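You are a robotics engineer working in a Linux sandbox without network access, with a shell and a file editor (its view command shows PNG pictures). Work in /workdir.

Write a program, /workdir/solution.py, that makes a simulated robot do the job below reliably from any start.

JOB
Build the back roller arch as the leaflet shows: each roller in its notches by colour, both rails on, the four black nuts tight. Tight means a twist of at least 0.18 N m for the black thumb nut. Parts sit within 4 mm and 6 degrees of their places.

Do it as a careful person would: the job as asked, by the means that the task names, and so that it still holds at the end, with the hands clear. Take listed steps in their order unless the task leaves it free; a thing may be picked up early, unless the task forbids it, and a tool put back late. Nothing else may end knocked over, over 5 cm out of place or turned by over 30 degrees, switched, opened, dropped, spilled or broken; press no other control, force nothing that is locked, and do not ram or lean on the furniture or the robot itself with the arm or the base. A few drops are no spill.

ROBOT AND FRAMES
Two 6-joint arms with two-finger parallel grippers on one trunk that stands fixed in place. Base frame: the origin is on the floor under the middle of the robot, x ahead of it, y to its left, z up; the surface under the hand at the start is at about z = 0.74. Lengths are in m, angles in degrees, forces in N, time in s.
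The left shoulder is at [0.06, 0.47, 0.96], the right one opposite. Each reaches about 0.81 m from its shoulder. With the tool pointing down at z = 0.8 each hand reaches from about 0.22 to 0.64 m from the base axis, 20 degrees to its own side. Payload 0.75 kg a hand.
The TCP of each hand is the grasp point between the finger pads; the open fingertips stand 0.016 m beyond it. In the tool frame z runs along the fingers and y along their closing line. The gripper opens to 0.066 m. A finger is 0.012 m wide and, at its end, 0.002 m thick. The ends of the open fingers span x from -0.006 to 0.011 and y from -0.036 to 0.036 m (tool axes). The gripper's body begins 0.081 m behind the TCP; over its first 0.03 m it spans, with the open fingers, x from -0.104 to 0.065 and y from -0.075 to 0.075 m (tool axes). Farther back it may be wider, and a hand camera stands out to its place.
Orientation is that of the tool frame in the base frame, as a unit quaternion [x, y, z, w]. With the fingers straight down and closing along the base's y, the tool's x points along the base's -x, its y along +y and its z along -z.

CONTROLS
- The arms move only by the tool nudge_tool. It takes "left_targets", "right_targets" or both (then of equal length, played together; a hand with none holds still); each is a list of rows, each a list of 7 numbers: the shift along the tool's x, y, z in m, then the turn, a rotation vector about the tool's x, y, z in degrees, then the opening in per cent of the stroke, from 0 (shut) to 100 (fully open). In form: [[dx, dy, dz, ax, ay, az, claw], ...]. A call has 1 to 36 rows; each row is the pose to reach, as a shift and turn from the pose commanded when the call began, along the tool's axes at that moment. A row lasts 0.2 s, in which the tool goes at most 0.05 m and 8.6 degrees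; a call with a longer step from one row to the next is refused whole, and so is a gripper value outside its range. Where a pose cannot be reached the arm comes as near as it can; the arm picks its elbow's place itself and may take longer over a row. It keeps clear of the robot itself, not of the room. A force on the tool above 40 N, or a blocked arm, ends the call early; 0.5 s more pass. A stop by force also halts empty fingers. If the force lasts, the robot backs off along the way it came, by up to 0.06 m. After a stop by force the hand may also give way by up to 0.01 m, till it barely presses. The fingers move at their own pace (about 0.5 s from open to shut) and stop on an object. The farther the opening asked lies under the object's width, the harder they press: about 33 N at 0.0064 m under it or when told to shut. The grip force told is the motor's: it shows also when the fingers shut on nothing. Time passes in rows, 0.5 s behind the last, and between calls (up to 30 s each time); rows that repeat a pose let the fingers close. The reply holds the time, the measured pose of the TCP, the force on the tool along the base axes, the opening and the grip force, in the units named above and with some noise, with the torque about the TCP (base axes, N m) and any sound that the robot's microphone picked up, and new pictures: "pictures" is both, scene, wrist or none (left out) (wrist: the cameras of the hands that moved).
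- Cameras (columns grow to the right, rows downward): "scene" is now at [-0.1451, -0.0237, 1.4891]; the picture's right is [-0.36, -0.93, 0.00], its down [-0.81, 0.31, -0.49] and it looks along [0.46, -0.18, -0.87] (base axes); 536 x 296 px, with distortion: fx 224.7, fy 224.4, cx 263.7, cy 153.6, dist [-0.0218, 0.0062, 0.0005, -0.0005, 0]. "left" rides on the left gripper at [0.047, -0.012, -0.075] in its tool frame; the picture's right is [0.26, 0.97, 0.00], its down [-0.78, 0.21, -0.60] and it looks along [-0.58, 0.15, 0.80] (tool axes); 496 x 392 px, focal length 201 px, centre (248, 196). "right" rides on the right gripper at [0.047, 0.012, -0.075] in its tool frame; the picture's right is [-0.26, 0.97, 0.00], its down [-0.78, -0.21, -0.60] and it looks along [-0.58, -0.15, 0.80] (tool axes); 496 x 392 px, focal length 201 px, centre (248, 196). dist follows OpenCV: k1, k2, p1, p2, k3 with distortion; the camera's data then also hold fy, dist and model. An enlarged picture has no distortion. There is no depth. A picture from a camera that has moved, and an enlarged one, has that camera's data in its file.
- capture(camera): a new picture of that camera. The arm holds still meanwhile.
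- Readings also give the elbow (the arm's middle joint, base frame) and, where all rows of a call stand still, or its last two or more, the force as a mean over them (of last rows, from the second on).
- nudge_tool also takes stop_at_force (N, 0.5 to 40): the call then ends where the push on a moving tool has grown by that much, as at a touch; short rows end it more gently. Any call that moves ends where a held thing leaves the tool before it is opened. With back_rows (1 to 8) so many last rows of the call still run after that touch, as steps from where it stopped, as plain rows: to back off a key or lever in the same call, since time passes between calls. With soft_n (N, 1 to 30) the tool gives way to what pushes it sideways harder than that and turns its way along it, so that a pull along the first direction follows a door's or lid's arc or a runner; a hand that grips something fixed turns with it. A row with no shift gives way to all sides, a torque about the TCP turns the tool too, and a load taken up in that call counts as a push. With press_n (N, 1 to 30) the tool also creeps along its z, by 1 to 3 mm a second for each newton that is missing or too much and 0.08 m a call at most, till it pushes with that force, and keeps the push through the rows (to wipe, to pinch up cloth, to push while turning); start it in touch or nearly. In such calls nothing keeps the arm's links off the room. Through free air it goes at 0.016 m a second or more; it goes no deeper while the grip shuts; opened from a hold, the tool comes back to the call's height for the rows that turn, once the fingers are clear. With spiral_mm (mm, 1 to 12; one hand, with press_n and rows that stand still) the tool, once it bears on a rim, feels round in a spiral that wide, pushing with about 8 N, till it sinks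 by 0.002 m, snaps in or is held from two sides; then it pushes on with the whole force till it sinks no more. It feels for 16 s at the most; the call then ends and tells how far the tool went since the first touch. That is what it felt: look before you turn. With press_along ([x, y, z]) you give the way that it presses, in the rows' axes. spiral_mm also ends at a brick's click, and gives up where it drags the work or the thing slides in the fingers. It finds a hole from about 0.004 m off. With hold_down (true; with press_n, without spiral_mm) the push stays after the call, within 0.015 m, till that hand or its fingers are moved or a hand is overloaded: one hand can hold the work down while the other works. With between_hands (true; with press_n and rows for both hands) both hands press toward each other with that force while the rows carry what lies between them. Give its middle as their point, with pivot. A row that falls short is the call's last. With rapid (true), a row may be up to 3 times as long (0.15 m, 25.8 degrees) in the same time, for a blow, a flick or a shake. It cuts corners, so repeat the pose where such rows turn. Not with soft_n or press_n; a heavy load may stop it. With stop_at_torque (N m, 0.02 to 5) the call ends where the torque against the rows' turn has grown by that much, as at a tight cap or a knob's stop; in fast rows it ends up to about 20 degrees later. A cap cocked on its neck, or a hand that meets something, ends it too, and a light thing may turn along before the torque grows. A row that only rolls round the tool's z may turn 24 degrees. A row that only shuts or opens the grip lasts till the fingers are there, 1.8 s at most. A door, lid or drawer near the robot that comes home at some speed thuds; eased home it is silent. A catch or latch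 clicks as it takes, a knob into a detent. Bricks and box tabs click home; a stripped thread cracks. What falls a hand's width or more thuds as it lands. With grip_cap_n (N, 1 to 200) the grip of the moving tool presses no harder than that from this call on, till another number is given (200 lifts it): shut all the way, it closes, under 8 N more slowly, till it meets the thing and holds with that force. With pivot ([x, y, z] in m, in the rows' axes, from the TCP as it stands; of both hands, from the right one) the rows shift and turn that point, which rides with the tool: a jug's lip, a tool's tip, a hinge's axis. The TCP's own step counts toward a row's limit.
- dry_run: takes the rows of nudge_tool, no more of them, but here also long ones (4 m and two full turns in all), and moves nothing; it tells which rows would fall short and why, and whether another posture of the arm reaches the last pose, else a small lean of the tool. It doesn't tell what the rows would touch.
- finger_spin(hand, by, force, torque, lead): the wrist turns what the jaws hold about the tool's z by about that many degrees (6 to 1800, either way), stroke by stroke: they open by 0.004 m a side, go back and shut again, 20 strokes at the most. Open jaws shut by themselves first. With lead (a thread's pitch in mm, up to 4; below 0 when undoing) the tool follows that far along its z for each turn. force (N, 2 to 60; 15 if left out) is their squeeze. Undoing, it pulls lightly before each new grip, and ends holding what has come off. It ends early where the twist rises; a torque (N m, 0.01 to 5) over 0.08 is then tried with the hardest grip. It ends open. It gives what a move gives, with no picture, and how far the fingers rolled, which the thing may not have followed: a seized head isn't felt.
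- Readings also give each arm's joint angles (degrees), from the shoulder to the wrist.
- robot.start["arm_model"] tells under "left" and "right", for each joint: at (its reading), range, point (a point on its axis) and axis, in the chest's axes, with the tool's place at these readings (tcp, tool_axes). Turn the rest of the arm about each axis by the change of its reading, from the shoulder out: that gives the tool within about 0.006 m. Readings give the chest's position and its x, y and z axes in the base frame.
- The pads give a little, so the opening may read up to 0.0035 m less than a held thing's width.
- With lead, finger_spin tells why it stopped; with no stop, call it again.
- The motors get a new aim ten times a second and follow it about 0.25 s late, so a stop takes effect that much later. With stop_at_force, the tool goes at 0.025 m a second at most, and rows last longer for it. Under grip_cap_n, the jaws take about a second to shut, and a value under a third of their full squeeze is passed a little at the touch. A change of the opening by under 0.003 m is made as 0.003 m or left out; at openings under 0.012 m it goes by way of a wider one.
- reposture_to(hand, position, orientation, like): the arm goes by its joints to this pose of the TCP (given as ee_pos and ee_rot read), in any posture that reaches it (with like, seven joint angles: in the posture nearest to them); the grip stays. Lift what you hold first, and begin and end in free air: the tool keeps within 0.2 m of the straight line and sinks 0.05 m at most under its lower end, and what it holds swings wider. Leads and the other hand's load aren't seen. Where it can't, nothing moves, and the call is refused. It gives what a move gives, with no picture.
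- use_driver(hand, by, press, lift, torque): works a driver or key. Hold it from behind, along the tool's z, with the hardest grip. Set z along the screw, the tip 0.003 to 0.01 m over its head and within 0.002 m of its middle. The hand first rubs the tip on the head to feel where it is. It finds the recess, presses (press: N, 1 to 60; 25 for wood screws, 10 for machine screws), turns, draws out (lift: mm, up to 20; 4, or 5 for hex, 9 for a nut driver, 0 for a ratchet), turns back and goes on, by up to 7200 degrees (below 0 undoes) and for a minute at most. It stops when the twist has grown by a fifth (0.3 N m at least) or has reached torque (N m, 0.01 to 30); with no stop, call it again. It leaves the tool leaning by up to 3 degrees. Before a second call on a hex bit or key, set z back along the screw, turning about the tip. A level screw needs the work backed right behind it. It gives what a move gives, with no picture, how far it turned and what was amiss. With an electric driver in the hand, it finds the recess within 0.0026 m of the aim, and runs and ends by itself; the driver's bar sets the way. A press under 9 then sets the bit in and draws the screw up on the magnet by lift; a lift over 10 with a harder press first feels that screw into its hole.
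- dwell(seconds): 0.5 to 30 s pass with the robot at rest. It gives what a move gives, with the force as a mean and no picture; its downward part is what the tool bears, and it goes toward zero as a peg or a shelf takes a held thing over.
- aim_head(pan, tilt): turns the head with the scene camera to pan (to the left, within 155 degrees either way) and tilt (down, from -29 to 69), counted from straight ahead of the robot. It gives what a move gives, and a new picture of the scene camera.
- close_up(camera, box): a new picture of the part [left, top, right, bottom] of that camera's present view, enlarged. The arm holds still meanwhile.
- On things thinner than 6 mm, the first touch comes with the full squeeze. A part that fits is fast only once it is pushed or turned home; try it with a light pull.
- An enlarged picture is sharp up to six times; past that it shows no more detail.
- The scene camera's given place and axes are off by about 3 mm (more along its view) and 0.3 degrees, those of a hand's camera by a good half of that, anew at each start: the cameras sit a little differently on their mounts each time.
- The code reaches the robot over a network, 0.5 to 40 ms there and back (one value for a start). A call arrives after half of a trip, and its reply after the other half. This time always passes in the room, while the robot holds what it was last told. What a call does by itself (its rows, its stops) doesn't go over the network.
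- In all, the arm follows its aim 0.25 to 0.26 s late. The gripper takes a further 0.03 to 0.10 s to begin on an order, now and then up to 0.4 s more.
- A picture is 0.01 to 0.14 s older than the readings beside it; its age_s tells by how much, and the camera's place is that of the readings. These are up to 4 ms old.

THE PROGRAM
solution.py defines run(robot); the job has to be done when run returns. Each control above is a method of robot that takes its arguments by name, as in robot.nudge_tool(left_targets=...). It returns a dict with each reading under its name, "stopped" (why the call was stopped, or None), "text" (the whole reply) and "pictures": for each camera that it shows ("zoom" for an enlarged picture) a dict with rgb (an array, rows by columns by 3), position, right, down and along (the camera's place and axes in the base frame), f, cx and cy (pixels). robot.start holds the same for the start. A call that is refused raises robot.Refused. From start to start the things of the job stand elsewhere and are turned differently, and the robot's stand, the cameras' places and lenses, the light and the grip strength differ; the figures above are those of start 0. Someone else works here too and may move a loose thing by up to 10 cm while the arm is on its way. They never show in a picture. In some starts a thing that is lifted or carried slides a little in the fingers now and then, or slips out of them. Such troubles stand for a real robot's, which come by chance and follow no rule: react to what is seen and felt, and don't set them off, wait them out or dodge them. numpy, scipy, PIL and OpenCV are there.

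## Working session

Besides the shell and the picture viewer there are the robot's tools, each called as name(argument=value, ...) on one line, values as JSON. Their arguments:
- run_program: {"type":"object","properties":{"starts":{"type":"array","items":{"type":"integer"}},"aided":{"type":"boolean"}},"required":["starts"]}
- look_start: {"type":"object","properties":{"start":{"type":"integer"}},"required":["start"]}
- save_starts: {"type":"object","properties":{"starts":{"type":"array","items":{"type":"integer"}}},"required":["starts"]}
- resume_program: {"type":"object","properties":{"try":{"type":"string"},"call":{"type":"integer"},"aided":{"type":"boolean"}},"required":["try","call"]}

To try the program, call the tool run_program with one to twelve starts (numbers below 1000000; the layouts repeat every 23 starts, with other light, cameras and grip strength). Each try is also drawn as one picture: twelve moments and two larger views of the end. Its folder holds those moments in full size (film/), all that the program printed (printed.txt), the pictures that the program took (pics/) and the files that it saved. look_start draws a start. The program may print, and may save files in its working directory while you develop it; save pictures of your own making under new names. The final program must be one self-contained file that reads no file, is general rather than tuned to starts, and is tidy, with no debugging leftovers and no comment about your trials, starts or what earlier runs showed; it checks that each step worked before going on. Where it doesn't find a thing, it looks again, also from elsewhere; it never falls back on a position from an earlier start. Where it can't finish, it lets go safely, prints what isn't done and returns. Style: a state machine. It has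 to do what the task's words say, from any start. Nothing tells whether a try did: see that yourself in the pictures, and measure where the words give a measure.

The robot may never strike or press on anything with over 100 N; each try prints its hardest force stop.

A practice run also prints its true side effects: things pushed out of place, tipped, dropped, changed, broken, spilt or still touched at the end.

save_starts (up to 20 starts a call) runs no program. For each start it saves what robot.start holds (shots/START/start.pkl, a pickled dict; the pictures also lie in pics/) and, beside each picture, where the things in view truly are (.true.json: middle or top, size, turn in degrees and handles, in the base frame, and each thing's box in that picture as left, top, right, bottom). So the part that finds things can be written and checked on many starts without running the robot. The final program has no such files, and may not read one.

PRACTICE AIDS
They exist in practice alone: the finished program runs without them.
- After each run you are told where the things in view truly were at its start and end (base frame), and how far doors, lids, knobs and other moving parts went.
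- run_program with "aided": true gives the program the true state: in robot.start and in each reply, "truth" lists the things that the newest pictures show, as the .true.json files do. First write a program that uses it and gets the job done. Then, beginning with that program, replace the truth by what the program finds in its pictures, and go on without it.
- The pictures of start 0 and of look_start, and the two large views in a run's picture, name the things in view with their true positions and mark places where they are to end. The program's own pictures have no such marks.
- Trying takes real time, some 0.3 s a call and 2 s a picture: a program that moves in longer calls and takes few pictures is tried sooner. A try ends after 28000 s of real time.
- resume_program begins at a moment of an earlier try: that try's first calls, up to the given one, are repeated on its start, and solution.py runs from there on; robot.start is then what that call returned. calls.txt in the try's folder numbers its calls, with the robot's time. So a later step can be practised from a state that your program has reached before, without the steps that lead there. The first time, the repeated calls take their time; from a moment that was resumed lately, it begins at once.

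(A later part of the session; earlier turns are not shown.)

```bash
cd /workdir; ls; ls dev runs; cat dev/p1_kin.py
```

```text
dev
mont.py
pics
runs
shots
solution.py
start0
tab.py
v
dev:
an3.py
an4.py
an5.py
an6.py
an7.py
an8.py
base0.py
col.py
devlog.py
e1.py
e2.py
e3.py
e4.py
e5.py
e6.py
fing.py
fit1.pkl
fit1.py
fit2.py
fit3.py
geo0.py
kin_test.py
lg.py
p1_kin.py
p2_shapes.py
p3_belief.py
p4_vision.py
p5_arm.py
t1.py
vt.py

runs:
002_start1
004_start0
004_start1
005_start0
006_start0
007_start0
007_start5
008_start101
008_start3
008_start40
009_start0
010_start14
010_start17
010_start19
010_start2
010_start20
010_start21
010_start7
010_start9
"""Builds the back roller arch: six rollers by colour, two keeper rails, four thumb nuts.

Poses are 4x4 matrices in the base frame; lengths are in m and angles in rad.
"""
import itertools

import cv2
import numpy as np
from scipy.spatial import ConvexHull
from scipy.spatial.transform import Rotation

DEG = np.pi / 180
MM = 1e-3
SIDES = {"left": 1.0, "right": -1.0}
TABLE_Z = 0.74


class Trouble(Exception):
    """A step did not work out."""


# ---------------------------------------------------------------- poses

def rot(vector):
    return cv2.Rodrigues(np.asarray(vector, float))[0]


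def rotvec(matrix):
    return Rotation.from_matrix(matrix).as_rotvec()


def pose(position=(0, 0, 0), turn=(0, 0, 0)):
    """A pose from a position and a rotation vector or matrix."""
    out = np.eye(4)
    out[:3, 3] = position
    out[:3, :3] = turn if np.ndim(turn) == 2 else rot(turn)
    return out


def flat(x, y, yaw, z=TABLE_Z):
    return pose((x, y, z), (0, 0, yaw))


def inv(t):
    return pose(-t[:3, :3].T @ t[:3, 3], t[:3, :3].T)


def apply(t, points):
    return np.asarray(points) @ t[:3, :3].T + t[:3, 3]


def shifted(t, shift):
    """The pose moved along the base axes."""
    return pose(shift) @ t


def raised(t, height):
    return shifted(t, (0, 0, height))


def twist(t):
    """Shift and rotation vector of a pose, as six numbers."""
    return np.r_[t[:3, 3], rotvec(t[:3, :3])]


def untwist(six):
    return pose(six[:3], six[3:])


def adjoint(t):
    """Takes a small twist in the pose's own axes to the same twist in the base frame."""
    r = t[:3, :3]
    return np.block([[r, np.cross(t[:3, 3], r.T).T], [np.zeros((3, 3)), r]])


def blend(a, b, share):
    return a @ untwist(twist(inv(a) @ b) * share)


def yaw_of(t):
    return np.arctan2(t[1, 0], t[0, 0])


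def wrap(angle, period=2 * np.pi):
    return (angle + period / 2) % period - period / 2


def unit(v):
    v = np.asarray(v, float)
    return v / (np.linalg.norm(v, axis=-1, keepdims=True) + 1e-12)


def apart(a, b):
    return np.linalg.norm(a[:3, 3] - b[:3, 3])


# ---------------------------------------------------------------- kinematics

ELBOW = np.array([0.05955, 0.0, 0.3])
UPPER_ARM, FOREARM, HAND = np.linalg.norm(ELBOW), 0.3, 0.1998
ELBOW_SET = np.arctan2(ELBOW[0], ELBOW[2])
JOINT_LOW = np.array([-170, -100, 24, -110, 12, -170]) * DEG
JOINT_HIGH = np.array([170, 68.5, 165, 110, 118, 170]) * DEG
DOWN = np.diag([-1.0, 1.0, -1.0])


def shoulder(side):
    return np.array([0.06, 0.47 * SIDES[side], 0.96])


def chain(side, q):
    """The tool's pose and the six joints' axes and places at joint angles q."""
    s = -SIDES[side]
    turned = rot((0, 0, s * q[0]))
    upper = turned @ rot((0, q[1], 0))
    fore = upper @ rot((0, q[2], 0))
    rolled = fore @ rot((0, 0, s * q[3]))
    hand = rolled @ rot((0, q[4], 0)) @ rot((0, 0, s * q[5]))
    elbow = shoulder(side) + upper @ ELBOW
    wrist = elbow + FOREARM * fore[:, 2]
    axes = np.array([s * turned[:, 2], turned[:, 1], turned[:, 1], s * fore[:, 2], rolled[:, 1], s * hand[:, 2]])
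    places = np.array([shoulder(side), shoulder(side), elbow, wrist, wrist, wrist])
    return pose(wrist + HAND * hand[:, 2], hand), axes, places


def forward(side, q):
    return chain(side, q)[0]


def inverse(side, tool):
    """Joint angles (elbow up) for a tool pose, or None if the arm is too short."""
    s = -SIDES[side]
    x, y, z = tool[:3, 3] - HAND * tool[:3, 2] - shoulder(side)
    cosine = (x * x + y * y + z * z - UPPER_ARM ** 2 - FOREARM ** 2) / (2 * UPPER_ARM * FOREARM)
    if abs(cosine) >= 1:
        return None
    bend, turn = np.arccos(cosine), np.arctan2(y, x)
    lean = np.arctan2(np.hypot(x, y), z) - np.arctan2(FOREARM * np.sin(bend), UPPER_ARM + FOREARM * cosine)
    m = (rot((0, 0, turn)) @ rot((0, lean + bend, 0))).T @ tool[:3, :3]
    return np.array([s * turn, lean - ELBOW_SET, bend + ELBOW_SET, s * np.arctan2(m[1, 2], m[0, 2]),
                     np.arccos(np.clip(m[2, 2], -1, 1)), s * np.arctan2(m[2, 1], -m[2, 0])])


def levers(side, q):
    """For each joint, the levers of weights at the elbow, the wrist and the TCP."""
    tool, axes, places = chain(side, q)
    arms = np.array([places[2], places[3], tool[:3, 3]])[None] - places[:, None]
    out = (np.cross(arms, (0, 0, -1.0)) * axes[:, None]).sum(-1)
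    out[3:, 0] = 0
    return out


def read_joints(side, reply):
    """The joint angles, made finer than their readings with the places of the elbow and the TCP."""
    q = np.delete(reply[side + "_joint angles"], 2) * DEG
    tool, axes, places = chain(side, q)
    told = Rotation.from_quat(reply[side + "_ee_rot"]).as_matrix()
    at_elbow = np.cross(axes, places[2] - places).T * [1, 1, 0, 0, 0, 0]
    slopes = np.vstack([np.cross(axes, tool[:3, 3] - places).T * 6, at_elbow * 6, axes.T * 0.7, np.eye(6)])
    misses = np.r_[(reply[side + "_ee_pos"] - tool[:3, 3]) * 6, (reply[side + "_elbow"] - places[2]) * 6,
                   rotvec(told @ tool[:3, :3].T) * 0.7, np.zeros(6)]
    return q + np.linalg.lstsq(slopes, misses, rcond=None)[0]
```

```bash
cd /workdir; cat dev/p2_shapes.py dev/p3_belief.py
```

```text
# ---------------------------------------------------------------- shapes of the parts (drawn in mm)

def line(a, b, count):
    """Points along an edge, each followed by its tangent."""
    a, b = np.array(a, float), np.array(b, float)
    share = ((np.arange(count) + 0.5) / count * 0.8 + 0.1)[:, None]
    return np.hstack([a + share * (b - a), np.tile(unit(b - a), (count, 1))])


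def ring(centre, axis, radius, count):
    first = unit(np.cross(axis, (0.6, 0.64, 0.48)))
    second = np.cross(unit(axis), first)
    angle = np.arange(count)[:, None] * 2 * np.pi / count
    return np.hstack([centre + radius * (np.cos(angle) * first + np.sin(angle) * second),
                      np.cos(angle) * second - np.sin(angle) * first])


def flanks(a, b, radius, eye, count):
    """The outline of a rod as seen from the eye."""
    a, b = np.array(a, float), np.array(b, float)
    along = unit(b - a)
    out = eye - a - along * ((eye - a) @ along)
    near = min(radius / (np.linalg.norm(out) + 1e-9), 0.99)
    sides = [radius * (near * unit(out) + k * np.sqrt(1 - near ** 2) * np.cross(along, unit(out))) for k in (1, -1)]
    return np.vstack([line(a + side, b + side, count) for side in sides])


def horizon(centre, radius, eye, count):
    """The outline of a ball as seen from the eye."""
    out = eye - centre
    near = min(radius / np.linalg.norm(out), 0.99)
    return ring(centre + radius * near * unit(out), out, radius * np.sqrt(1 - near ** 2), count)


def fourfold(edges):
    return np.vstack([np.vstack(edges) * [u, v, 1, u, v, 1] for u in (1, -1) for v in (1, -1)])


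def solid(points):
    """The faces of the convex body round these points, in m."""
    return np.unique(np.round(ConvexHull(np.array(points, float) * MM).equations, 6), axis=0)


def box(xs, ys, zs):
    return solid(list(itertools.product(xs, ys, zs)))


def rod(a, b, radius):
    return solid(np.vstack([ring(end, np.subtract(b, a), radius, 10)[:, :3] for end in (a, b)]))


def arc(u):
    """How far the arch stands above its flat ends."""
    rise, half = 41.5, 148.4
    radius = (half ** 2 + rise ** 2) / (2 * rise)
    return np.maximum(0, rise - radius + np.sqrt(radius ** 2 - np.square(u)))


def arc_edge(start, end, v, base, count):
    edge = line((start, v, 0), (end, v, 0), count)
    edge[:, 2] = base + arc(edge[:, 0])
    edge[:, 5] = arc(edge[:, 0] + 0.5) - arc(edge[:, 0] - 0.5)
    return edge


class Shape:
    """Edges to fit, convex solids that hide things, and spots that do and don't show the part's colour."""
    REST_Z = TABLE_Z

    def __init__(self, solids, spots=(), halo=()):
        self.faces = np.vstack(solids)
        self.firsts = np.cumsum([0] + [len(faces) for faces in solids[:-1]])
        self.spots, self.halo = np.array(spots) * MM, np.array(halo) * MM

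    def hides(self, eye, points, grown):
        """Which of the points (own axes) lie behind or within the solids, grown by so much."""
        at_eye = self.faces @ np.r_[eye, 1] - grown
        change = (points - eye) @ self.faces[:, :3].T
        crossing = -at_eye / np.where(np.abs(change) < 1e-12, 1e-12, change)
        enters = np.maximum.reduceat(np.where(change < -1e-12, crossing, 0), self.firsts, axis=1)
        leaves = np.minimum.reduceat(np.where(change < -1e-12, 1, crossing), self.firsts, axis=1)
        return (np.maximum(enters, 0) < np.minimum(leaves, 1)).any(1)


class Frame(Shape):
    """x runs along the arch, y across it; the origin is on the table."""
    LENGTH, OUTER, INNER, FOOT, FLAT, BAR, BAR_TOP = 180.0, 64.0, 48.2, 2.8, 20.2, 150.0, 17.0
    NOTCHES, NOTCH_HALF = ((24.0, 49.7), (72.0, 41.1), (120.0, 23.7)), 4.8
    STUD, STUD_RADIUS, STUD_TOP = (165.1, 56.0), 2.9, 41.1

    def __init__(self):
        half, sides = self.NOTCH_HALF, (self.INNER, self.OUTER)
        cuts = [u + k * half for u, _ in self.NOTCHES for k in (-1, 1)]
        teeth = list(zip([0] + cuts[1::2], cuts[::2] + [148.4])) + [(148.4, self.LENGTH)]
        edges = [arc_edge(a, b, v, self.FLAT, int((b - a) / 6) + 1) for v in sides for a, b in teeth]
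        for (u, floor), k in itertools.product(self.NOTCHES, (-half, half)):
            lip = self.FLAT + arc(u + k)
            edges += [line((u + k, v, floor), (u + k, v, lip - 1), 2) for v in sides]
            edges += [line((u + k, self.INNER, lip), (u + k, self.OUTER, lip), 3)]
        edges += [line((u - half, v, floor), (u + half, v, floor), 2) for u, floor in self.NOTCHES for v in sides]
        end = self.LENGTH
        edges += [line((0, self.OUTER, self.FOOT), (end, self.OUTER, self.FOOT), 16),
                  line((0, self.INNER, self.FOOT), (self.BAR, self.INNER, self.FOOT), 12),
                  line((end, self.INNER, self.FLAT), (end, self.OUTER, self.FLAT), 4),
                  line((end, self.OUTER, self.FOOT), (end, self.OUTER, self.FLAT), 4)]
        edges += [line((u, 0, z), (u, self.INNER, z), 7) for u in (self.BAR, end) for z in (self.FOOT, self.BAR_TOP)]
        edges += [ring((*self.STUD, self.STUD_TOP), (0, 0, 1), 0.8 * self.STUD_RADIUS, 8)]
        self.fixed = fourfold(edges)
        self.studs = [(u * self.STUD[0], v * self.STUD[1]) for u in (1, -1) for v in (1, -1)]
        solids = [rod((*stud, self.FLAT), (*stud, self.STUD_TOP - 0.5), 2.3) for stud in self.studs]
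        for k in (1, -1):
            solids += [box((k * self.BAR, k * end), (-self.INNER, self.INNER), (self.FOOT, self.BAR_TOP))]
            for wall in np.outer((1, -1), sides):
                solids += [solid([(k * u, v, z) for u in (a - 1e-3, (a + b) / 2, b) for v in wall
                                  for z in (self.FOOT, self.FLAT + arc(u))]) for a, b in teeth]
                solids += [box((k * (u - half), k * (u + half)), wall, (self.FOOT, floor))
                           for u, floor in self.NOTCHES]
        stations = (-170, -140, -96, -48, 0, 48, 96, 140, 170)
        spots = [(u, v, z) for u in stations for v in (-56, 56) for z in (9, 15 + arc(u))]
        spots += [(u, v, 10) for u in (-165, 165) for v in (-30, 0, 30)]
        halo = [(u, v, z) for u in stations[1::2] for v in (-76, 76) for z in (0, 26 + arc(u))]
        halo += [(u, v, 10) for u in (-192, 192) for v in (-45, -15, 15, 45)]
        super().__init__(solids, spots, halo)

    def edges(self, eye):
        return np.vstack([self.fixed] + [flanks((*stud, self.FLAT), (*stud, self.STUD_TOP - 1), self.STUD_RADIUS, eye, 6)
                                         for stud in self.studs])


class Roller(Shape):
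    """y runs along the axle; the origin is in the waist."""
    BALL, BALL_AT, WAIST, AXLE, END = 21.8, 26.0, 10.0, 3.9, 62.0
    REST_Z = TABLE_Z + 0.026

    def __init__(self):
        slices = np.linspace(-1.25, 1.25, 6)
        ball = np.vstack([ring((0, self.BALL * np.sin(a), 0), (0, 1, 0), self.BALL * np.cos(a), 12)[:, :3]
                          for a in slices])
        solids = [solid(ball + (0, k * self.BALL_AT, 0)) for k in (1, -1)]
        solids += [rod((0, -10, 0), (0, 10, 0), self.WAIST), rod((0, -61, 0), (0, 61, 0), 3.3)]
        spots = [(x, y, 0) for x in (-12, 0, 12) for y in (-36, -26, -16, 16, 26, 36)] + [(0, 0, 3)] * 4
        halo = [(x, y, 0) for x in (-28, 28) for y in (-40, -5, 5, 40)] + [(x, y, 0) for x in (-9, 9) for y in (-62, 62)]
        super().__init__(solids, spots, halo)

    def edges(self, eye):
        edges = [flanks((0, -6, 0), (0, 6, 0), self.WAIST, eye, 4)]
        for k in (1, -1):
            edges += [horizon(np.array([0, k * self.BALL_AT, 0]), self.BALL, eye, 40),
                      flanks((0, k * 47, 0), (0, k * (self.END - 1), 0), self.AXLE, eye, 6),
                      ring((0, k * self.END, 0), (0, 1, 0), 0.85 * self.AXLE, 8)]
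        return np.vstack(edges)


class Rail(Shape):
    """x runs along the rail; the origin is in the plane of the flat ends' undersides."""
    LENGTH, HALF, THICK, HOLE, HOLE_RADIUS = 180.0, 8.0, 8.6, 165.1, 3.7

    def __init__(self):
        end, half = self.LENGTH, self.HALF
        edges = [arc_edge(-18, end + 18, half, z, 36) for z in (0, self.THICK)]
        edges += [line((end, 0, z), (end, half, z), 3) for z in (0, self.THICK)]
        edges += [line((end, half, 0), (end, half, self.THICK), 3)]
        self.fixed = np.vstack([fourfold(edges)] + [ring((k * self.HOLE, 0, self.THICK), (0, 0, 1), self.HOLE_RADIUS, 16)
                                                    for k in (1, -1)])
        joints = np.r_[-end, np.linspace(-148.4, 148.4, 13), end]
        solids = [solid([(u, v, arc(u) + z) for u in ends for v in (-half, half) for z in (0.3, self.THICK)])
                  for ends in zip(joints, joints[1:])]
        stations = np.linspace(-172, 172, 19)
        halo = [(u, v, 4 + arc(u)) for u in stations[::2] for v in (-17, 17)] + [(-190, 0, 4), (190, 0, 4)] * 2
        super().__init__(solids, [(u, v, 5 + arc(u)) for u in stations for v in (-3, 3)], halo)

    def edges(self, eye):
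        return self.fixed


class Nut(Shape):
    """The origin is in the middle of the underside."""
    RADIUS, TOP, KNOB, BORE = 12.5, 14.0, 4.5, 3.2

    def __init__(self):
        spots = np.vstack([ring((0, 0, 9), (0, 0, 1), radius, 8)[:, :3] for radius in (4, 10)])
        halo = ring((0, 0, 8), (0, 0, 1), 24, 16)[:, :3]
        super().__init__([rod((0, 0, self.KNOB), (0, 0, self.TOP), self.RADIUS)], spots, halo)

    def edges(self, eye):
        up = (0, 0, 1)
        return np.vstack([ring((0, 0, self.TOP), up, self.RADIUS, 36), ring((0, 0, self.KNOB), up, self.RADIUS, 36),
                          ring((0, 0, self.TOP), up, self.BORE, 20),
                          flanks((0, 0, self.KNOB), (0, 0, self.TOP), self.RADIUS, eye, 5)])


class Hand(Shape):
    """The fingers at some opening, in the tool's axes; with the gripper's body and wrist for other cameras."""

    def __init__(self, gap, whole=False):
        self.half = half = gap / MM / 2
        finger = np.array([(-2, 0, 17), (12, 0, 17), (-2, 3, 17), (12, 3, 17),
                           (-11, 0, -62), (30, 0, -62), (-11, 36, -62), (30, 36, -62)])
        solids = [solid((finger + (0, half, 0)) * (1, k, 1)) for k in (1, -1)]
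        if whole:
            solids += [box((-105, 75), (-78, 78), (-150, -60)), box((-60, 60), (-60, 60), (-260, -150))]
        super().__init__(solids)


FRAME, ROLLER, RAIL, NUT = Frame(), Roller(), Rail(), Nut()


# ---------------------------------------------------------------- what is known of the poses

def spread(shift, turn):
    """Standard deviations of a pose, from mm and degrees (one value each, or one for each axis)."""
    return np.r_[np.broadcast_to(shift, 3) * MM, np.broadcast_to(turn, 3) * DEG]


class Belief:
    """One Kalman filter over the errors of the arms and cameras and the poses of the parts."""

    def __init__(self):
        self.cov = np.zeros((0, 0))
        self.members = []

    def add(self, member, sigma):
        first = len(self.cov)
        self.cov = np.pad(self.cov, (0, len(sigma)))
        self.cov[first:, first:] = np.diag(np.square(sigma))
        self.members.append(member)
        return slice(first, len(self.cov))

    def fade(self, slot, kept, sigma):
        """Keeps a share of what is known of a slot and adds fresh doubt."""
        self.cov[slot] *= kept
        self.cov[:, slot] *= kept
        self.cov[slot, slot] += np.diag(np.square(sigma))

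    def relative(self, a, b):
        """The pose of b as seen from a, and how it hangs on the state."""
        (pose_a, slopes_a), (pose_b, slopes_b) = a.state(), b.state()
        return inv(pose_a) @ pose_b, adjoint(inv(pose_b)) @ (slopes_b - slopes_a)

    def expect(self, a, b):
        mean, slopes = self.relative(a, b)
        return mean, slopes @ self.cov @ slopes.T

    def learn(self, a, b, mean, cov):
        """Takes in a better estimate of the pose of b as seen from a."""
        _, slopes = self.relative(a, b)
        before = slopes @ self.cov @ slopes.T
        gain = np.linalg.solve(before, slopes @ self.cov).T
        self.cov -= gain @ (before - cov) @ gain.T
        self.cov = (self.cov + self.cov.T) / 2
        for _ in range(3):
            step = gain @ twist(inv(self.relative(a, b)[0]) @ mean)
            for member in self.members:
                member.correct(step[member.slot])


class Body:
    """A pose in doubt that rides on a parent (None for the room)."""

    def __init__(self, belief, sigma, local=np.eye(4), parent=None):
        self.belief, self.local, self.parent = belief, local, parent
        self.slot = belief.add(self, sigma)

    @property
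    def pose(self):
        return self.parent.pose @ self.local if self.parent else self.local

    def state(self):
        base, slopes = self.parent.state() if self.parent else (np.eye(4), np.zeros((6, len(self.belief.cov))))
        slopes[:, self.slot] = adjoint(base @ self.local)
        return base @ self.local, slopes

    def correct(self, step):
        self.local = self.local @ untwist(step)

    def put(self, place, sigma, parent=None):
        """Forgets what was known and takes this pose in the base frame instead."""
        self.parent, self.local = parent, inv(parent.pose) @ place if parent else place
        self.belief.fade(self.slot, 0, sigma)

    def loosen(self, sigma):
        self.belief.fade(self.slot, 1, sigma)


def camera_pose(picture):
    axes = Rotation.from_matrix(np.c_[picture["right"], picture["down"], picture["along"]])
    return pose(picture["position"], axes.as_matrix())
```

```bash
cd /workdir; cat dev/p4_vision.py dev/p5_arm.py
```

```text
# ---------------------------------------------------------------- pictures

RANDOM = np.random.default_rng(0)


def ramp(x, low, high):
    return np.clip((x - low) / (high - low), 0, 1)


# How well a pixel fits each colour, from its lightness, warmth and greenness (logarithms, against the table's).
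COLOURS = {
    "wood": lambda light, warm, green: ramp(warm, 0.2, 0.4) * ramp(green, -0.025, 0.01),
    "beige": lambda light, warm, green: ramp(warm, 0.15, 0.3) * ramp(green, -0.025, 0.01) * ramp(light, -0.3, 0.1),
    "brown": lambda light, warm, green: ramp(warm, 0.12, 0.3) * ramp(green, 0.005, -0.025),
    "teal": lambda light, warm, green: ramp(warm, -0.3, -0.55),
    "black": lambda light, warm, green: ramp(light, -0.15, -0.5) * ramp(np.abs(warm + 0.08), 0.32, 0.16),
}


class View:
    """A picture without distortion and the camera that took it."""

    def __init__(self, picture, camera, hand=None):
        self.camera, self.hand = camera, hand
        self.f, self.centre = picture["f"], np.array([picture["cx"], picture["cy"]])
        rgb = picture["rgb"].astype(np.float32)
        self.size = np.array(rgb.shape[1::-1])
        logs = np.log(cv2.GaussianBlur(rgb, (0, 0), 0.8) + 4)
        self.tones = logs @ np.float32([[1 / 3, 1, -0.5], [1 / 3, 0, 1], [1 / 3, -1, -0.5]])
        table = self.table_tone()
        self.tones -= table
        grey = rgb @ np.float32([0.3, 0.55, 0.15])
        layers = np.dstack([grey, 1.4 * (rgb[..., 0] - grey), 1.4 * (rgb[..., 2] - grey)])
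        self.layers = cv2.GaussianBlur(layers, (0, 0), 0.7) * float(100 / np.exp(table[0]))

    def project(self, points):
        return points[..., :2] / np.maximum(points[..., 2:], 1e-3) * self.f + self.centre

    def rays(self, pixels):
        return np.c_[(pixels - self.centre) / self.f, np.ones(len(pixels))]

    def on_level(self, pixels, z):
        """Where these pixels' rays meet a level plane."""
        place = self.camera.pose
        rays = self.rays(pixels) @ place[:3, :3].T
        return place[:3, 3] + rays * ((z - place[2, 3]) / np.minimum(rays[:, 2], -1e-6))[:, None]

    def shows(self, points):
        """Which points (camera axes) fall within the picture and clear of the camera's own fingers."""
        pixels = self.project(points)
        shown = (points[:, 2] > 0.02) & (pixels > 3).all(1) & (pixels < self.size - 3).all(1)
        if self.hand:
            mount = self.camera.local
            shown &= ~self.hand.hides(mount[:3, 3], apply(mount, points), 0.5 * MM)
        return shown

    def sample(self, image, pixels):
        at = np.clip(pixels, 0, self.size - 1).astype(int)
        return image[..., at[..., 1], at[..., 0]]

    def table_tone(self):
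        pixels = RANDOM.random((2500, 2)) * self.size
        hits = self.on_level(pixels, TABLE_Z)
        likely = (np.abs(hits[:, 0] - 0.55) < 0.22) & (np.abs(hits[:, 1]) < 0.5) & self.shows(self.rays(pixels))
        tones = self.sample(self.tones.transpose(2, 0, 1), pixels[likely] if likely.sum() > 50 else pixels).T
        tint = np.abs(tones[:, 1] - 0.12)
        grey = tones[tint <= max(0.12, np.percentile(tint, 30))]
        return np.median(grey[grey[:, 0] >= np.percentile(grey[:, 0], 30)], axis=0)

    def colour(self, name):
        return COLOURS[name](*self.tones.transpose(2, 0, 1))

    def edge_maps(self, colour):
        """For eight directions across an edge, how clear an edge lies near each pixel next to that colour."""
        near = cv2.dilate(self.colour(colour), np.ones((5, 5)))
        across, down = (cv2.Sobel(self.layers, -1, *order) / 8 for order in ((1, 0), (0, 1)))
        xx, xy, yy = (across ** 2).sum(-1), (across * down).sum(-1), (down ** 2).sum(-1)
        power = [np.sqrt(np.abs(xx * np.cos(a) ** 2 + xy * np.sin(2 * a) + yy * np.sin(a) ** 2))
                 for a in np.arange(8) * np.pi / 8]
        return np.array([cv2.GaussianBlur(np.tanh(np.maximum(power[k] - 1.5 * power[k - 4], 0) / 6) * near, (0, 0), 1.8)
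                         for k in range(8)])

    def nearest_edges(self, pixels, normals, sigma):
        """How far along each normal the likeliest edge lies, and how clear it is."""
        reach = int(2.5 * sigma.max()) + 2
        steps = np.arange(-reach, reach + 0.1, 0.5)
        at = pixels[:, None] + normals[:, None] * steps[:, None] - 0.5
        aside = (normals[:, ::-1] * (-1, 1))[:, None]
        profile = sum(cv2.remap(self.layers, np.float32(at + k * aside), None, cv2.INTER_LINEAR,
                                borderMode=cv2.BORDER_REPLICATE) for k in (-1, 0, 1)) / 3
        slope = np.linalg.norm(profile[:, 2:] - profile[:, :-2], axis=-1)
        before, here, after = slope[:, :-2], slope[:, 1:-1], slope[:, 2:]
        score = (here >= before) * (here > after) * np.tanh(here / 10) * np.exp(-0.5 * (steps[2:-2] / sigma[:, None]) ** 2)
        best = np.arange(len(score)), score.argmax(1)
        a, b, c = before[best], here[best], after[best]
        offsets = steps[2:-2][best[1]] + np.clip(0.25 * (a - c) / np.minimum(a - 2 * b + c, -1e-6), -0.5, 0.5)
        return offsets, ramp(b, 2, 9) * (score[best] > 0.02)


class Fit:
    """Fits a shape's edges to a picture, from a guess of its pose (camera axes) with a covariance."""

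    def __init__(self, view, shape, colour, guess, cov, covers):
        self.view, self.guess, self.prior = view, guess, np.linalg.inv(cov)
        self.shape, self.covers = shape, covers
        self.pose, self.cov, self.quality, self.count = guess, cov, 0.0, 0
        self.choose_edges(guess)
        pixels, normals, slopes, _, shown = self.project(guess)
        if shown.sum() < 12:
            return
        doubt = np.percentile(np.sqrt(np.einsum("nij,jk,nik->n", slopes[shown], cov, slopes[shown])), 80)
        starts = [guess]
        if doubt > 3:
            starts += self.likely_starts(colour, pixels[shown], normals[shown], slopes[shown] @ np.linalg.cholesky(cov))
        best = max((self.refine(start, min(doubt, 3.5), 5) for start in starts), key=lambda result: result[0])[1]
        self.choose_edges(best)
        _, self.pose, self.cov, self.quality, self.count = self.refine(best, 1.2, 3)

    def choose_edges(self, place):
        eye = inv(place)[:3, 3]
        edges = self.shape.edges(eye / MM)
        points = edges[:, :3] * MM
        seen = np.abs(self.view.project(apply(place, points)) - self.view.size / 2) < self.view.size / 2 + 25
        edges, points = edges[seen.all(1)], points[seen.all(1)]
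        seen = ~self.shape.hides(eye, points, -0.45 * MM)
        for shape, from_own in self.covers:
            seen[seen] = ~shape.hides(apply(from_own, eye), apply(from_own, points[seen]), 0.6 * MM)
        self.points, self.tangents = points[seen], edges[seen, 3:]

    def project(self, place):
        """The edge points' pixels, normals, motions with the pose, and pixels to a m, and which are shown."""
        points = apply(place, self.points)
        scale = self.view.f / np.maximum(points[:, 2], 0.01)
        by_shift = (place[:2, :3] - points[:, :2, None] / np.maximum(points[:, 2:, None], 0.01) * place[2, :3])
        by_shift *= scale[:, None, None]
        slopes = np.concatenate([by_shift, np.cross(self.points[:, None], by_shift)], axis=2)
        normals = unit(np.einsum("nij,nj->ni", by_shift, self.tangents))[:, ::-1] * (-1, 1)
        return self.view.project(points), normals, slopes, scale, self.view.shows(points)

    def likely_starts(self, colour, pixels, normals, slopes):
        """Tries many poses within the doubt against the picture's edges."""
        maps = self.view.edge_maps(colour)
        some = RANDOM.permutation(len(pixels))[:130]
        pixels, slopes = pixels[some], slopes[some].reshape(-1, 6)
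        ways = np.round(np.arctan2(normals[some, 1], normals[some, 0]) / np.pi * 8).astype(int) % 8

        def score(trials):
            at = np.clip(pixels + (trials @ slopes.T).reshape(len(trials), -1, 2), 0, self.view.size - 1).astype(int)
            return maps[ways, at[..., 1], at[..., 0]].mean(1) * np.exp(-0.012 * (trials ** 2).sum(1))

        trials = RANDOM.normal(size=(4000, 6)) * 1.3
        trials = trials[np.argsort(-score(trials))[:60]]
        fine = np.linalg.cholesky(np.linalg.inv(slopes.T @ slopes / len(pixels) / 2.5 ** 2 + 4 * np.eye(6)))
        trials, scores = climb(trials, score, fine, 10)
        kept = distinct(trials, scores, lambda a, b: np.sqrt(np.mean((slopes @ (a - b)) ** 2)) > 2.5, 3)
        return [self.guess @ untwist(np.linalg.cholesky(np.linalg.inv(self.prior)) @ trial) for trial in kept]

    def refine(self, place, doubt, rounds):
        for done in range(rounds):
            pixels, normals, slopes, scale, shown = self.project(place)
            if shown.sum() < 12:
                return 0.0, place, self.cov, 0.0, 0
            pixels, normals, slopes, scale = pixels[shown], normals[shown], slopes[shown], scale[shown]
            noise = np.hypot(0.45, 0.2 * MM * scale)
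            sigma = np.hypot(1.6 * noise, doubt * 0.6 ** done)
            offsets, clear = self.view.nearest_edges(pixels, normals, sigma)
            slopes = np.einsum("ni,nij->nj", normals, slopes)
            strayed, step = twist(inv(self.guess) @ place), np.zeros(6)
            for inner in range(4):
                misses = offsets - slopes @ step
                weights = clear / (1 + (misses / sigma * (1 + 0.4 * inner)) ** 2) / noise ** 2 * min(1, 60 / len(clear))
                information = slopes.T @ (slopes * weights[:, None]) + self.prior
                step = np.linalg.solve(information, slopes.T @ (weights * offsets) - self.prior @ strayed)
            place = place @ untwist(step)
        quality = np.mean(clear * np.exp(-0.5 * ((offsets - slopes @ step) / (1.6 * noise)) ** 2))
        merit = quality * np.exp(-0.008 * (strayed + step) @ self.prior @ (strayed + step))
        return merit, place, np.linalg.inv(information), quality, len(clear)


def climb(trials, score, steps, rounds):
    """Improves each trial by random steps that shrink."""
    scores = score(trials)
    for done in range(rounds):
        moved = trials + RANDOM.normal(size=(6,) + trials.shape) @ steps.T * 0.87 ** done
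        pool = np.concatenate([trials[None], moved])
        marks = np.vstack([scores, score(moved.reshape(-1, trials.shape[1])).reshape(6, -1)])
        best = marks.argmax(0), np.arange(len(trials))
        trials, scores = pool[best], marks[best]
    return trials, scores


def distinct(trials, scores, differ, count):
    kept = []
    for trial in trials[np.argsort(-scores)]:
        if len(kept) < count and all(differ(trial, other) for other in kept):
            kept.append(trial)
    return kept


def hunt(view, shape, colour, count):
    """Poses on the table at which the picture has the colour in that shape, the likeliest first."""
    fits = view.colour(colour)
    pixels = np.argwhere(fits > 0.6)[:, ::-1] + 0.5
    hits = view.on_level(pixels, shape.REST_Z + 0.01)
    pixels = pixels[(np.abs(hits[:, 0] - 0.55) < 0.3) & (np.abs(hits[:, 1]) < 0.6) & view.shows(view.rays(pixels))]
    if len(pixels) < 10:
        return []
    spots = shape.spots[RANDOM.integers(len(shape.spots), size=9000)]
    hits = view.on_level(pixels[RANDOM.integers(len(pixels), size=len(spots))], shape.REST_Z + spots[:, 2])
    yaws = RANDOM.random(len(spots)) * np.pi
    middles = hits[:, 0] + 1j * hits[:, 1] - (spots[:, 0] + 1j * spots[:, 1]) * np.exp(1j * yaws)
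    to_camera, smooth = inv(view.camera.pose), cv2.GaussianBlur(fits, (0, 0), 1)

    def shown(points, trials):
        level = trials[:, :1] + 1j * trials[:, 1:2] + (points[:, 0] + 1j * points[:, 1]) * np.exp(1j * trials[:, 2:])
        placed = np.dstack([level.real, level.imag, np.broadcast_to(shape.REST_Z + points[:, 2], level.shape)])
        at = view.project(apply(to_camera, placed))
        return np.where(((at > 0) & (at < view.size)).all(-1), view.sample(smooth, at), 0.4).mean(1)

    def score(trials):
        return shown(shape.spots, trials) - 0.7 * shown(shape.halo, trials)

    trials = np.c_[middles.real, middles.imag, yaws]
    size = np.linalg.norm(shape.spots[:, :2], axis=1).max()
    trials, scores = climb(trials[np.argsort(-score(trials))[:400]], score, np.diag([0.004, 0.004, 0.005 / size]), 12)
    round_shape = size < 0.02

    def differ(a, b):
        return np.hypot(*(a - b)[:2]) > 0.02 or not round_shape and abs(wrap(a[2] - b[2], np.pi)) > 25 * DEG

    return [flat(*trial, shape.REST_Z) for trial in distinct(trials[scores > 0.4], scores[scores > 0.4], differ, count)]


# ---------------------------------------------------------------- arms

OPEN = 0.066
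PLAY = 0.05 * DEG


def friction(side, q):
    """How far each aim must lead its joint to bear the weight, and how much more to move it either way."""
    lever = levers(side, q)
    load = lever[1] @ (2.17, 0.07, 0.83)
    sag = -np.array([0, load + 0.245, 0.4, 1.6 * lever[3, 2], 1.2 * lever[4, 2], 0])
    return sag * DEG, np.array([0.17, 0.23 + 0.68 * load, 0.38, 0.13, 0.17, 0.15]) * DEG


class Arm:
    """One arm. Its pose is the true one, as far as the cameras have shown how it differs from the readings."""

    def __init__(self, robot, belief, side):
        self.robot, self.belief, self.side = robot, belief, side
        self.base = Body(belief, spread(1.5, 0.1), pose(shoulder(side)))
        self.errors = np.zeros(15)  # six joint offsets, six shares of play, three flexes under weight
        self.slot = belief.add(self, np.r_[np.array([0.8, 0.8, 1, 3, 2, 3]) * DEG, [PLAY] * 6, [0.7 * DEG] * 3])
        self.q = read_joints(side, robot.start)
        self.read(robot.start)
        mount = inv(forward(side, self.q)) @ camera_pose(robot.start["pictures"][side])
        self.camera = Body(belief, spread(2, 0.25), mount, self)
        self.aim = forward(side, self.q)
        self.claw = OPEN
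        self.bias, self.extra_band = np.zeros(6), np.zeros(6)

    # where it is

    def read(self, reply):
        q = read_joints(self.side, reply)
        kept = np.exp(-np.abs(q - self.q).sum() / (25 * DEG))
        self.errors[6:12] *= kept
        self.belief.fade(slice(self.slot.start + 6, self.slot.start + 12), kept, [PLAY * np.sqrt(1 - kept ** 2)] * 6)
        self.q, self.gap = q, reply[self.side + "_finger_gap"]

    def error_slopes(self, q):
        return np.hstack([np.eye(6), np.eye(6), np.diag(levers(self.side, q)[:, 2])[:, [1, 2, 4]]])

    def misplacement(self):
        return shifted(self.base.pose, 0 * shoulder(self.side)) @ pose(-shoulder(self.side))

    def pose_at(self, q):
        return self.misplacement() @ forward(self.side, q + self.error_slopes(q) @ self.errors)

    @property
    def pose(self):
        return self.pose_at(self.q)

    def state(self):
        by_error = self.error_slopes(self.q)
        _, axes, places = chain(self.side, self.q + by_error @ self.errors)
        slopes = self.base.state()[1]
        slopes[:, self.slot] = np.vstack([np.cross(places, axes).T, axes.T]) @ by_error
        return self.pose, slopes

    def correct(self, step):
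        self.errors += step

    def joints_for(self, tool):
        """The readings at which the tool truly has this pose, or None if it can't be reached."""
        q = inverse(self.side, inv(self.misplacement()) @ tool)
        if q is None:
            return None
        q = q - self.error_slopes(q) @ self.errors
        return q if (q > JOINT_LOW).all() and (q < JOINT_HIGH).all() else None

    # how it is driven

    def aim_for(self, q, way=0, push=(0, 0, 0)):
        """The aim that brings the joints to q, moving them the given ways, and presses with the given force."""
        sag, band = friction(self.side, q)
        tool, axes, places = chain(self.side, q)
        lead = np.cross(axes, tool[:3, 3] - places) @ push / STIFFNESS
        return forward(self.side, q + sag + self.bias + (band + self.extra_band) * way + lead)

    def aims_along(self, path, hold=2, relax=True):
        """Aims that take the joints along a path, let them come to rest and then ease off."""
        steps = np.diff([self.q] + list(path), axis=0)
        self.ways = np.clip(steps / (0.04 * DEG), -1, 1)
        aims = [self.aim_for(q, way) for q, way in zip(path, self.ways)]
        return aims + aims[-1:] * hold + [self.aim_for(path[-1])] * relax

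    def rows(self, aims):
        back = inv(self.aim)
        self.aim = aims[-1]
        return [[*(twist(back @ aim) / [1, 1, 1, DEG, DEG, DEG]).tolist(), 100 * self.claw / OPEN] for aim in aims]

    def send(self, aims, **options):
        reply = None
        for first in range(0, len(aims), 36):
            rows = {self.side + "_targets": self.rows(aims[first:first + 36])}
            reply = self.robot.nudge_tool(pictures="none", **rows, **options)
            self.read(reply)
        return reply

    def follow(self, path, free=True):
        """Goes along a path of joint readings; in free air it also learns the friction from the miss."""
        start = self.q
        reply = self.send(self.aims_along(path))
        if free:
            moved = (self.q - start) * self.ways[-1] > 0.05 * DEG
            miss = np.clip(path[-1] - self.q, -0.6 * DEG, 0.6 * DEG) * (moved | (np.abs(self.ways[-1]) == 1))
            self.bias += 0.3 * miss
            self.extra_band += 0.08 * miss * self.ways[-1]
        return reply

    def joint_path(self, goal, step):
        """A straight way in the joints, eased at its ends, in which the tool goes about one step a row."""
        turn = np.abs(goal - self.q)
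        length = max(apart(forward(self.side, goal), forward(self.side, self.q)), 0.55 * turn[:3].max(), 0.3 * turn.sum())
        return [self.q + (goal - self.q) * share for share in eased(length / step)]

    def settle(self, target, within, tries=12):
        """Corrects till the tool is within so many m of the target sideways (twice that in height)."""
        for _ in range(tries):
            miss = target[:3, 3] - self.pose[:3, 3]
            if np.linalg.norm(miss * (1, 1, 0.5)) < within and np.linalg.norm(twist(inv(self.pose) @ target)[3:]) < 12 * within:
                return True
            goal = self.joints_for(target)
            self.follow([np.where(np.abs(goal - self.q) > within * np.array([1, 1.5, 1, 2, 2, 4]), goal, self.q)])
        return False


STIFFNESS = np.array([1.0, 1.0, 1.0, 0.4, 0.4, 0.3]) / DEG


def eased(steps):
    """Shares of a way, with shorter steps at both ends."""
    count = int(np.ceil(steps)) + (2 if steps > 2 else 0) or 1
    sizes = np.minimum(np.minimum(np.arange(1, count + 1), np.arange(count, 0, -1)), 3)
    return np.cumsum(sizes) / sizes.sum()


def tool_pose(position, heading, lean=(0, 0, 0)):
    """A tool pose with the fingers down and the camera looking toward the heading, then turned by lean."""
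    return pose(position, rot(lean) @ rot((0, 0, heading)) @ DOWN)
```

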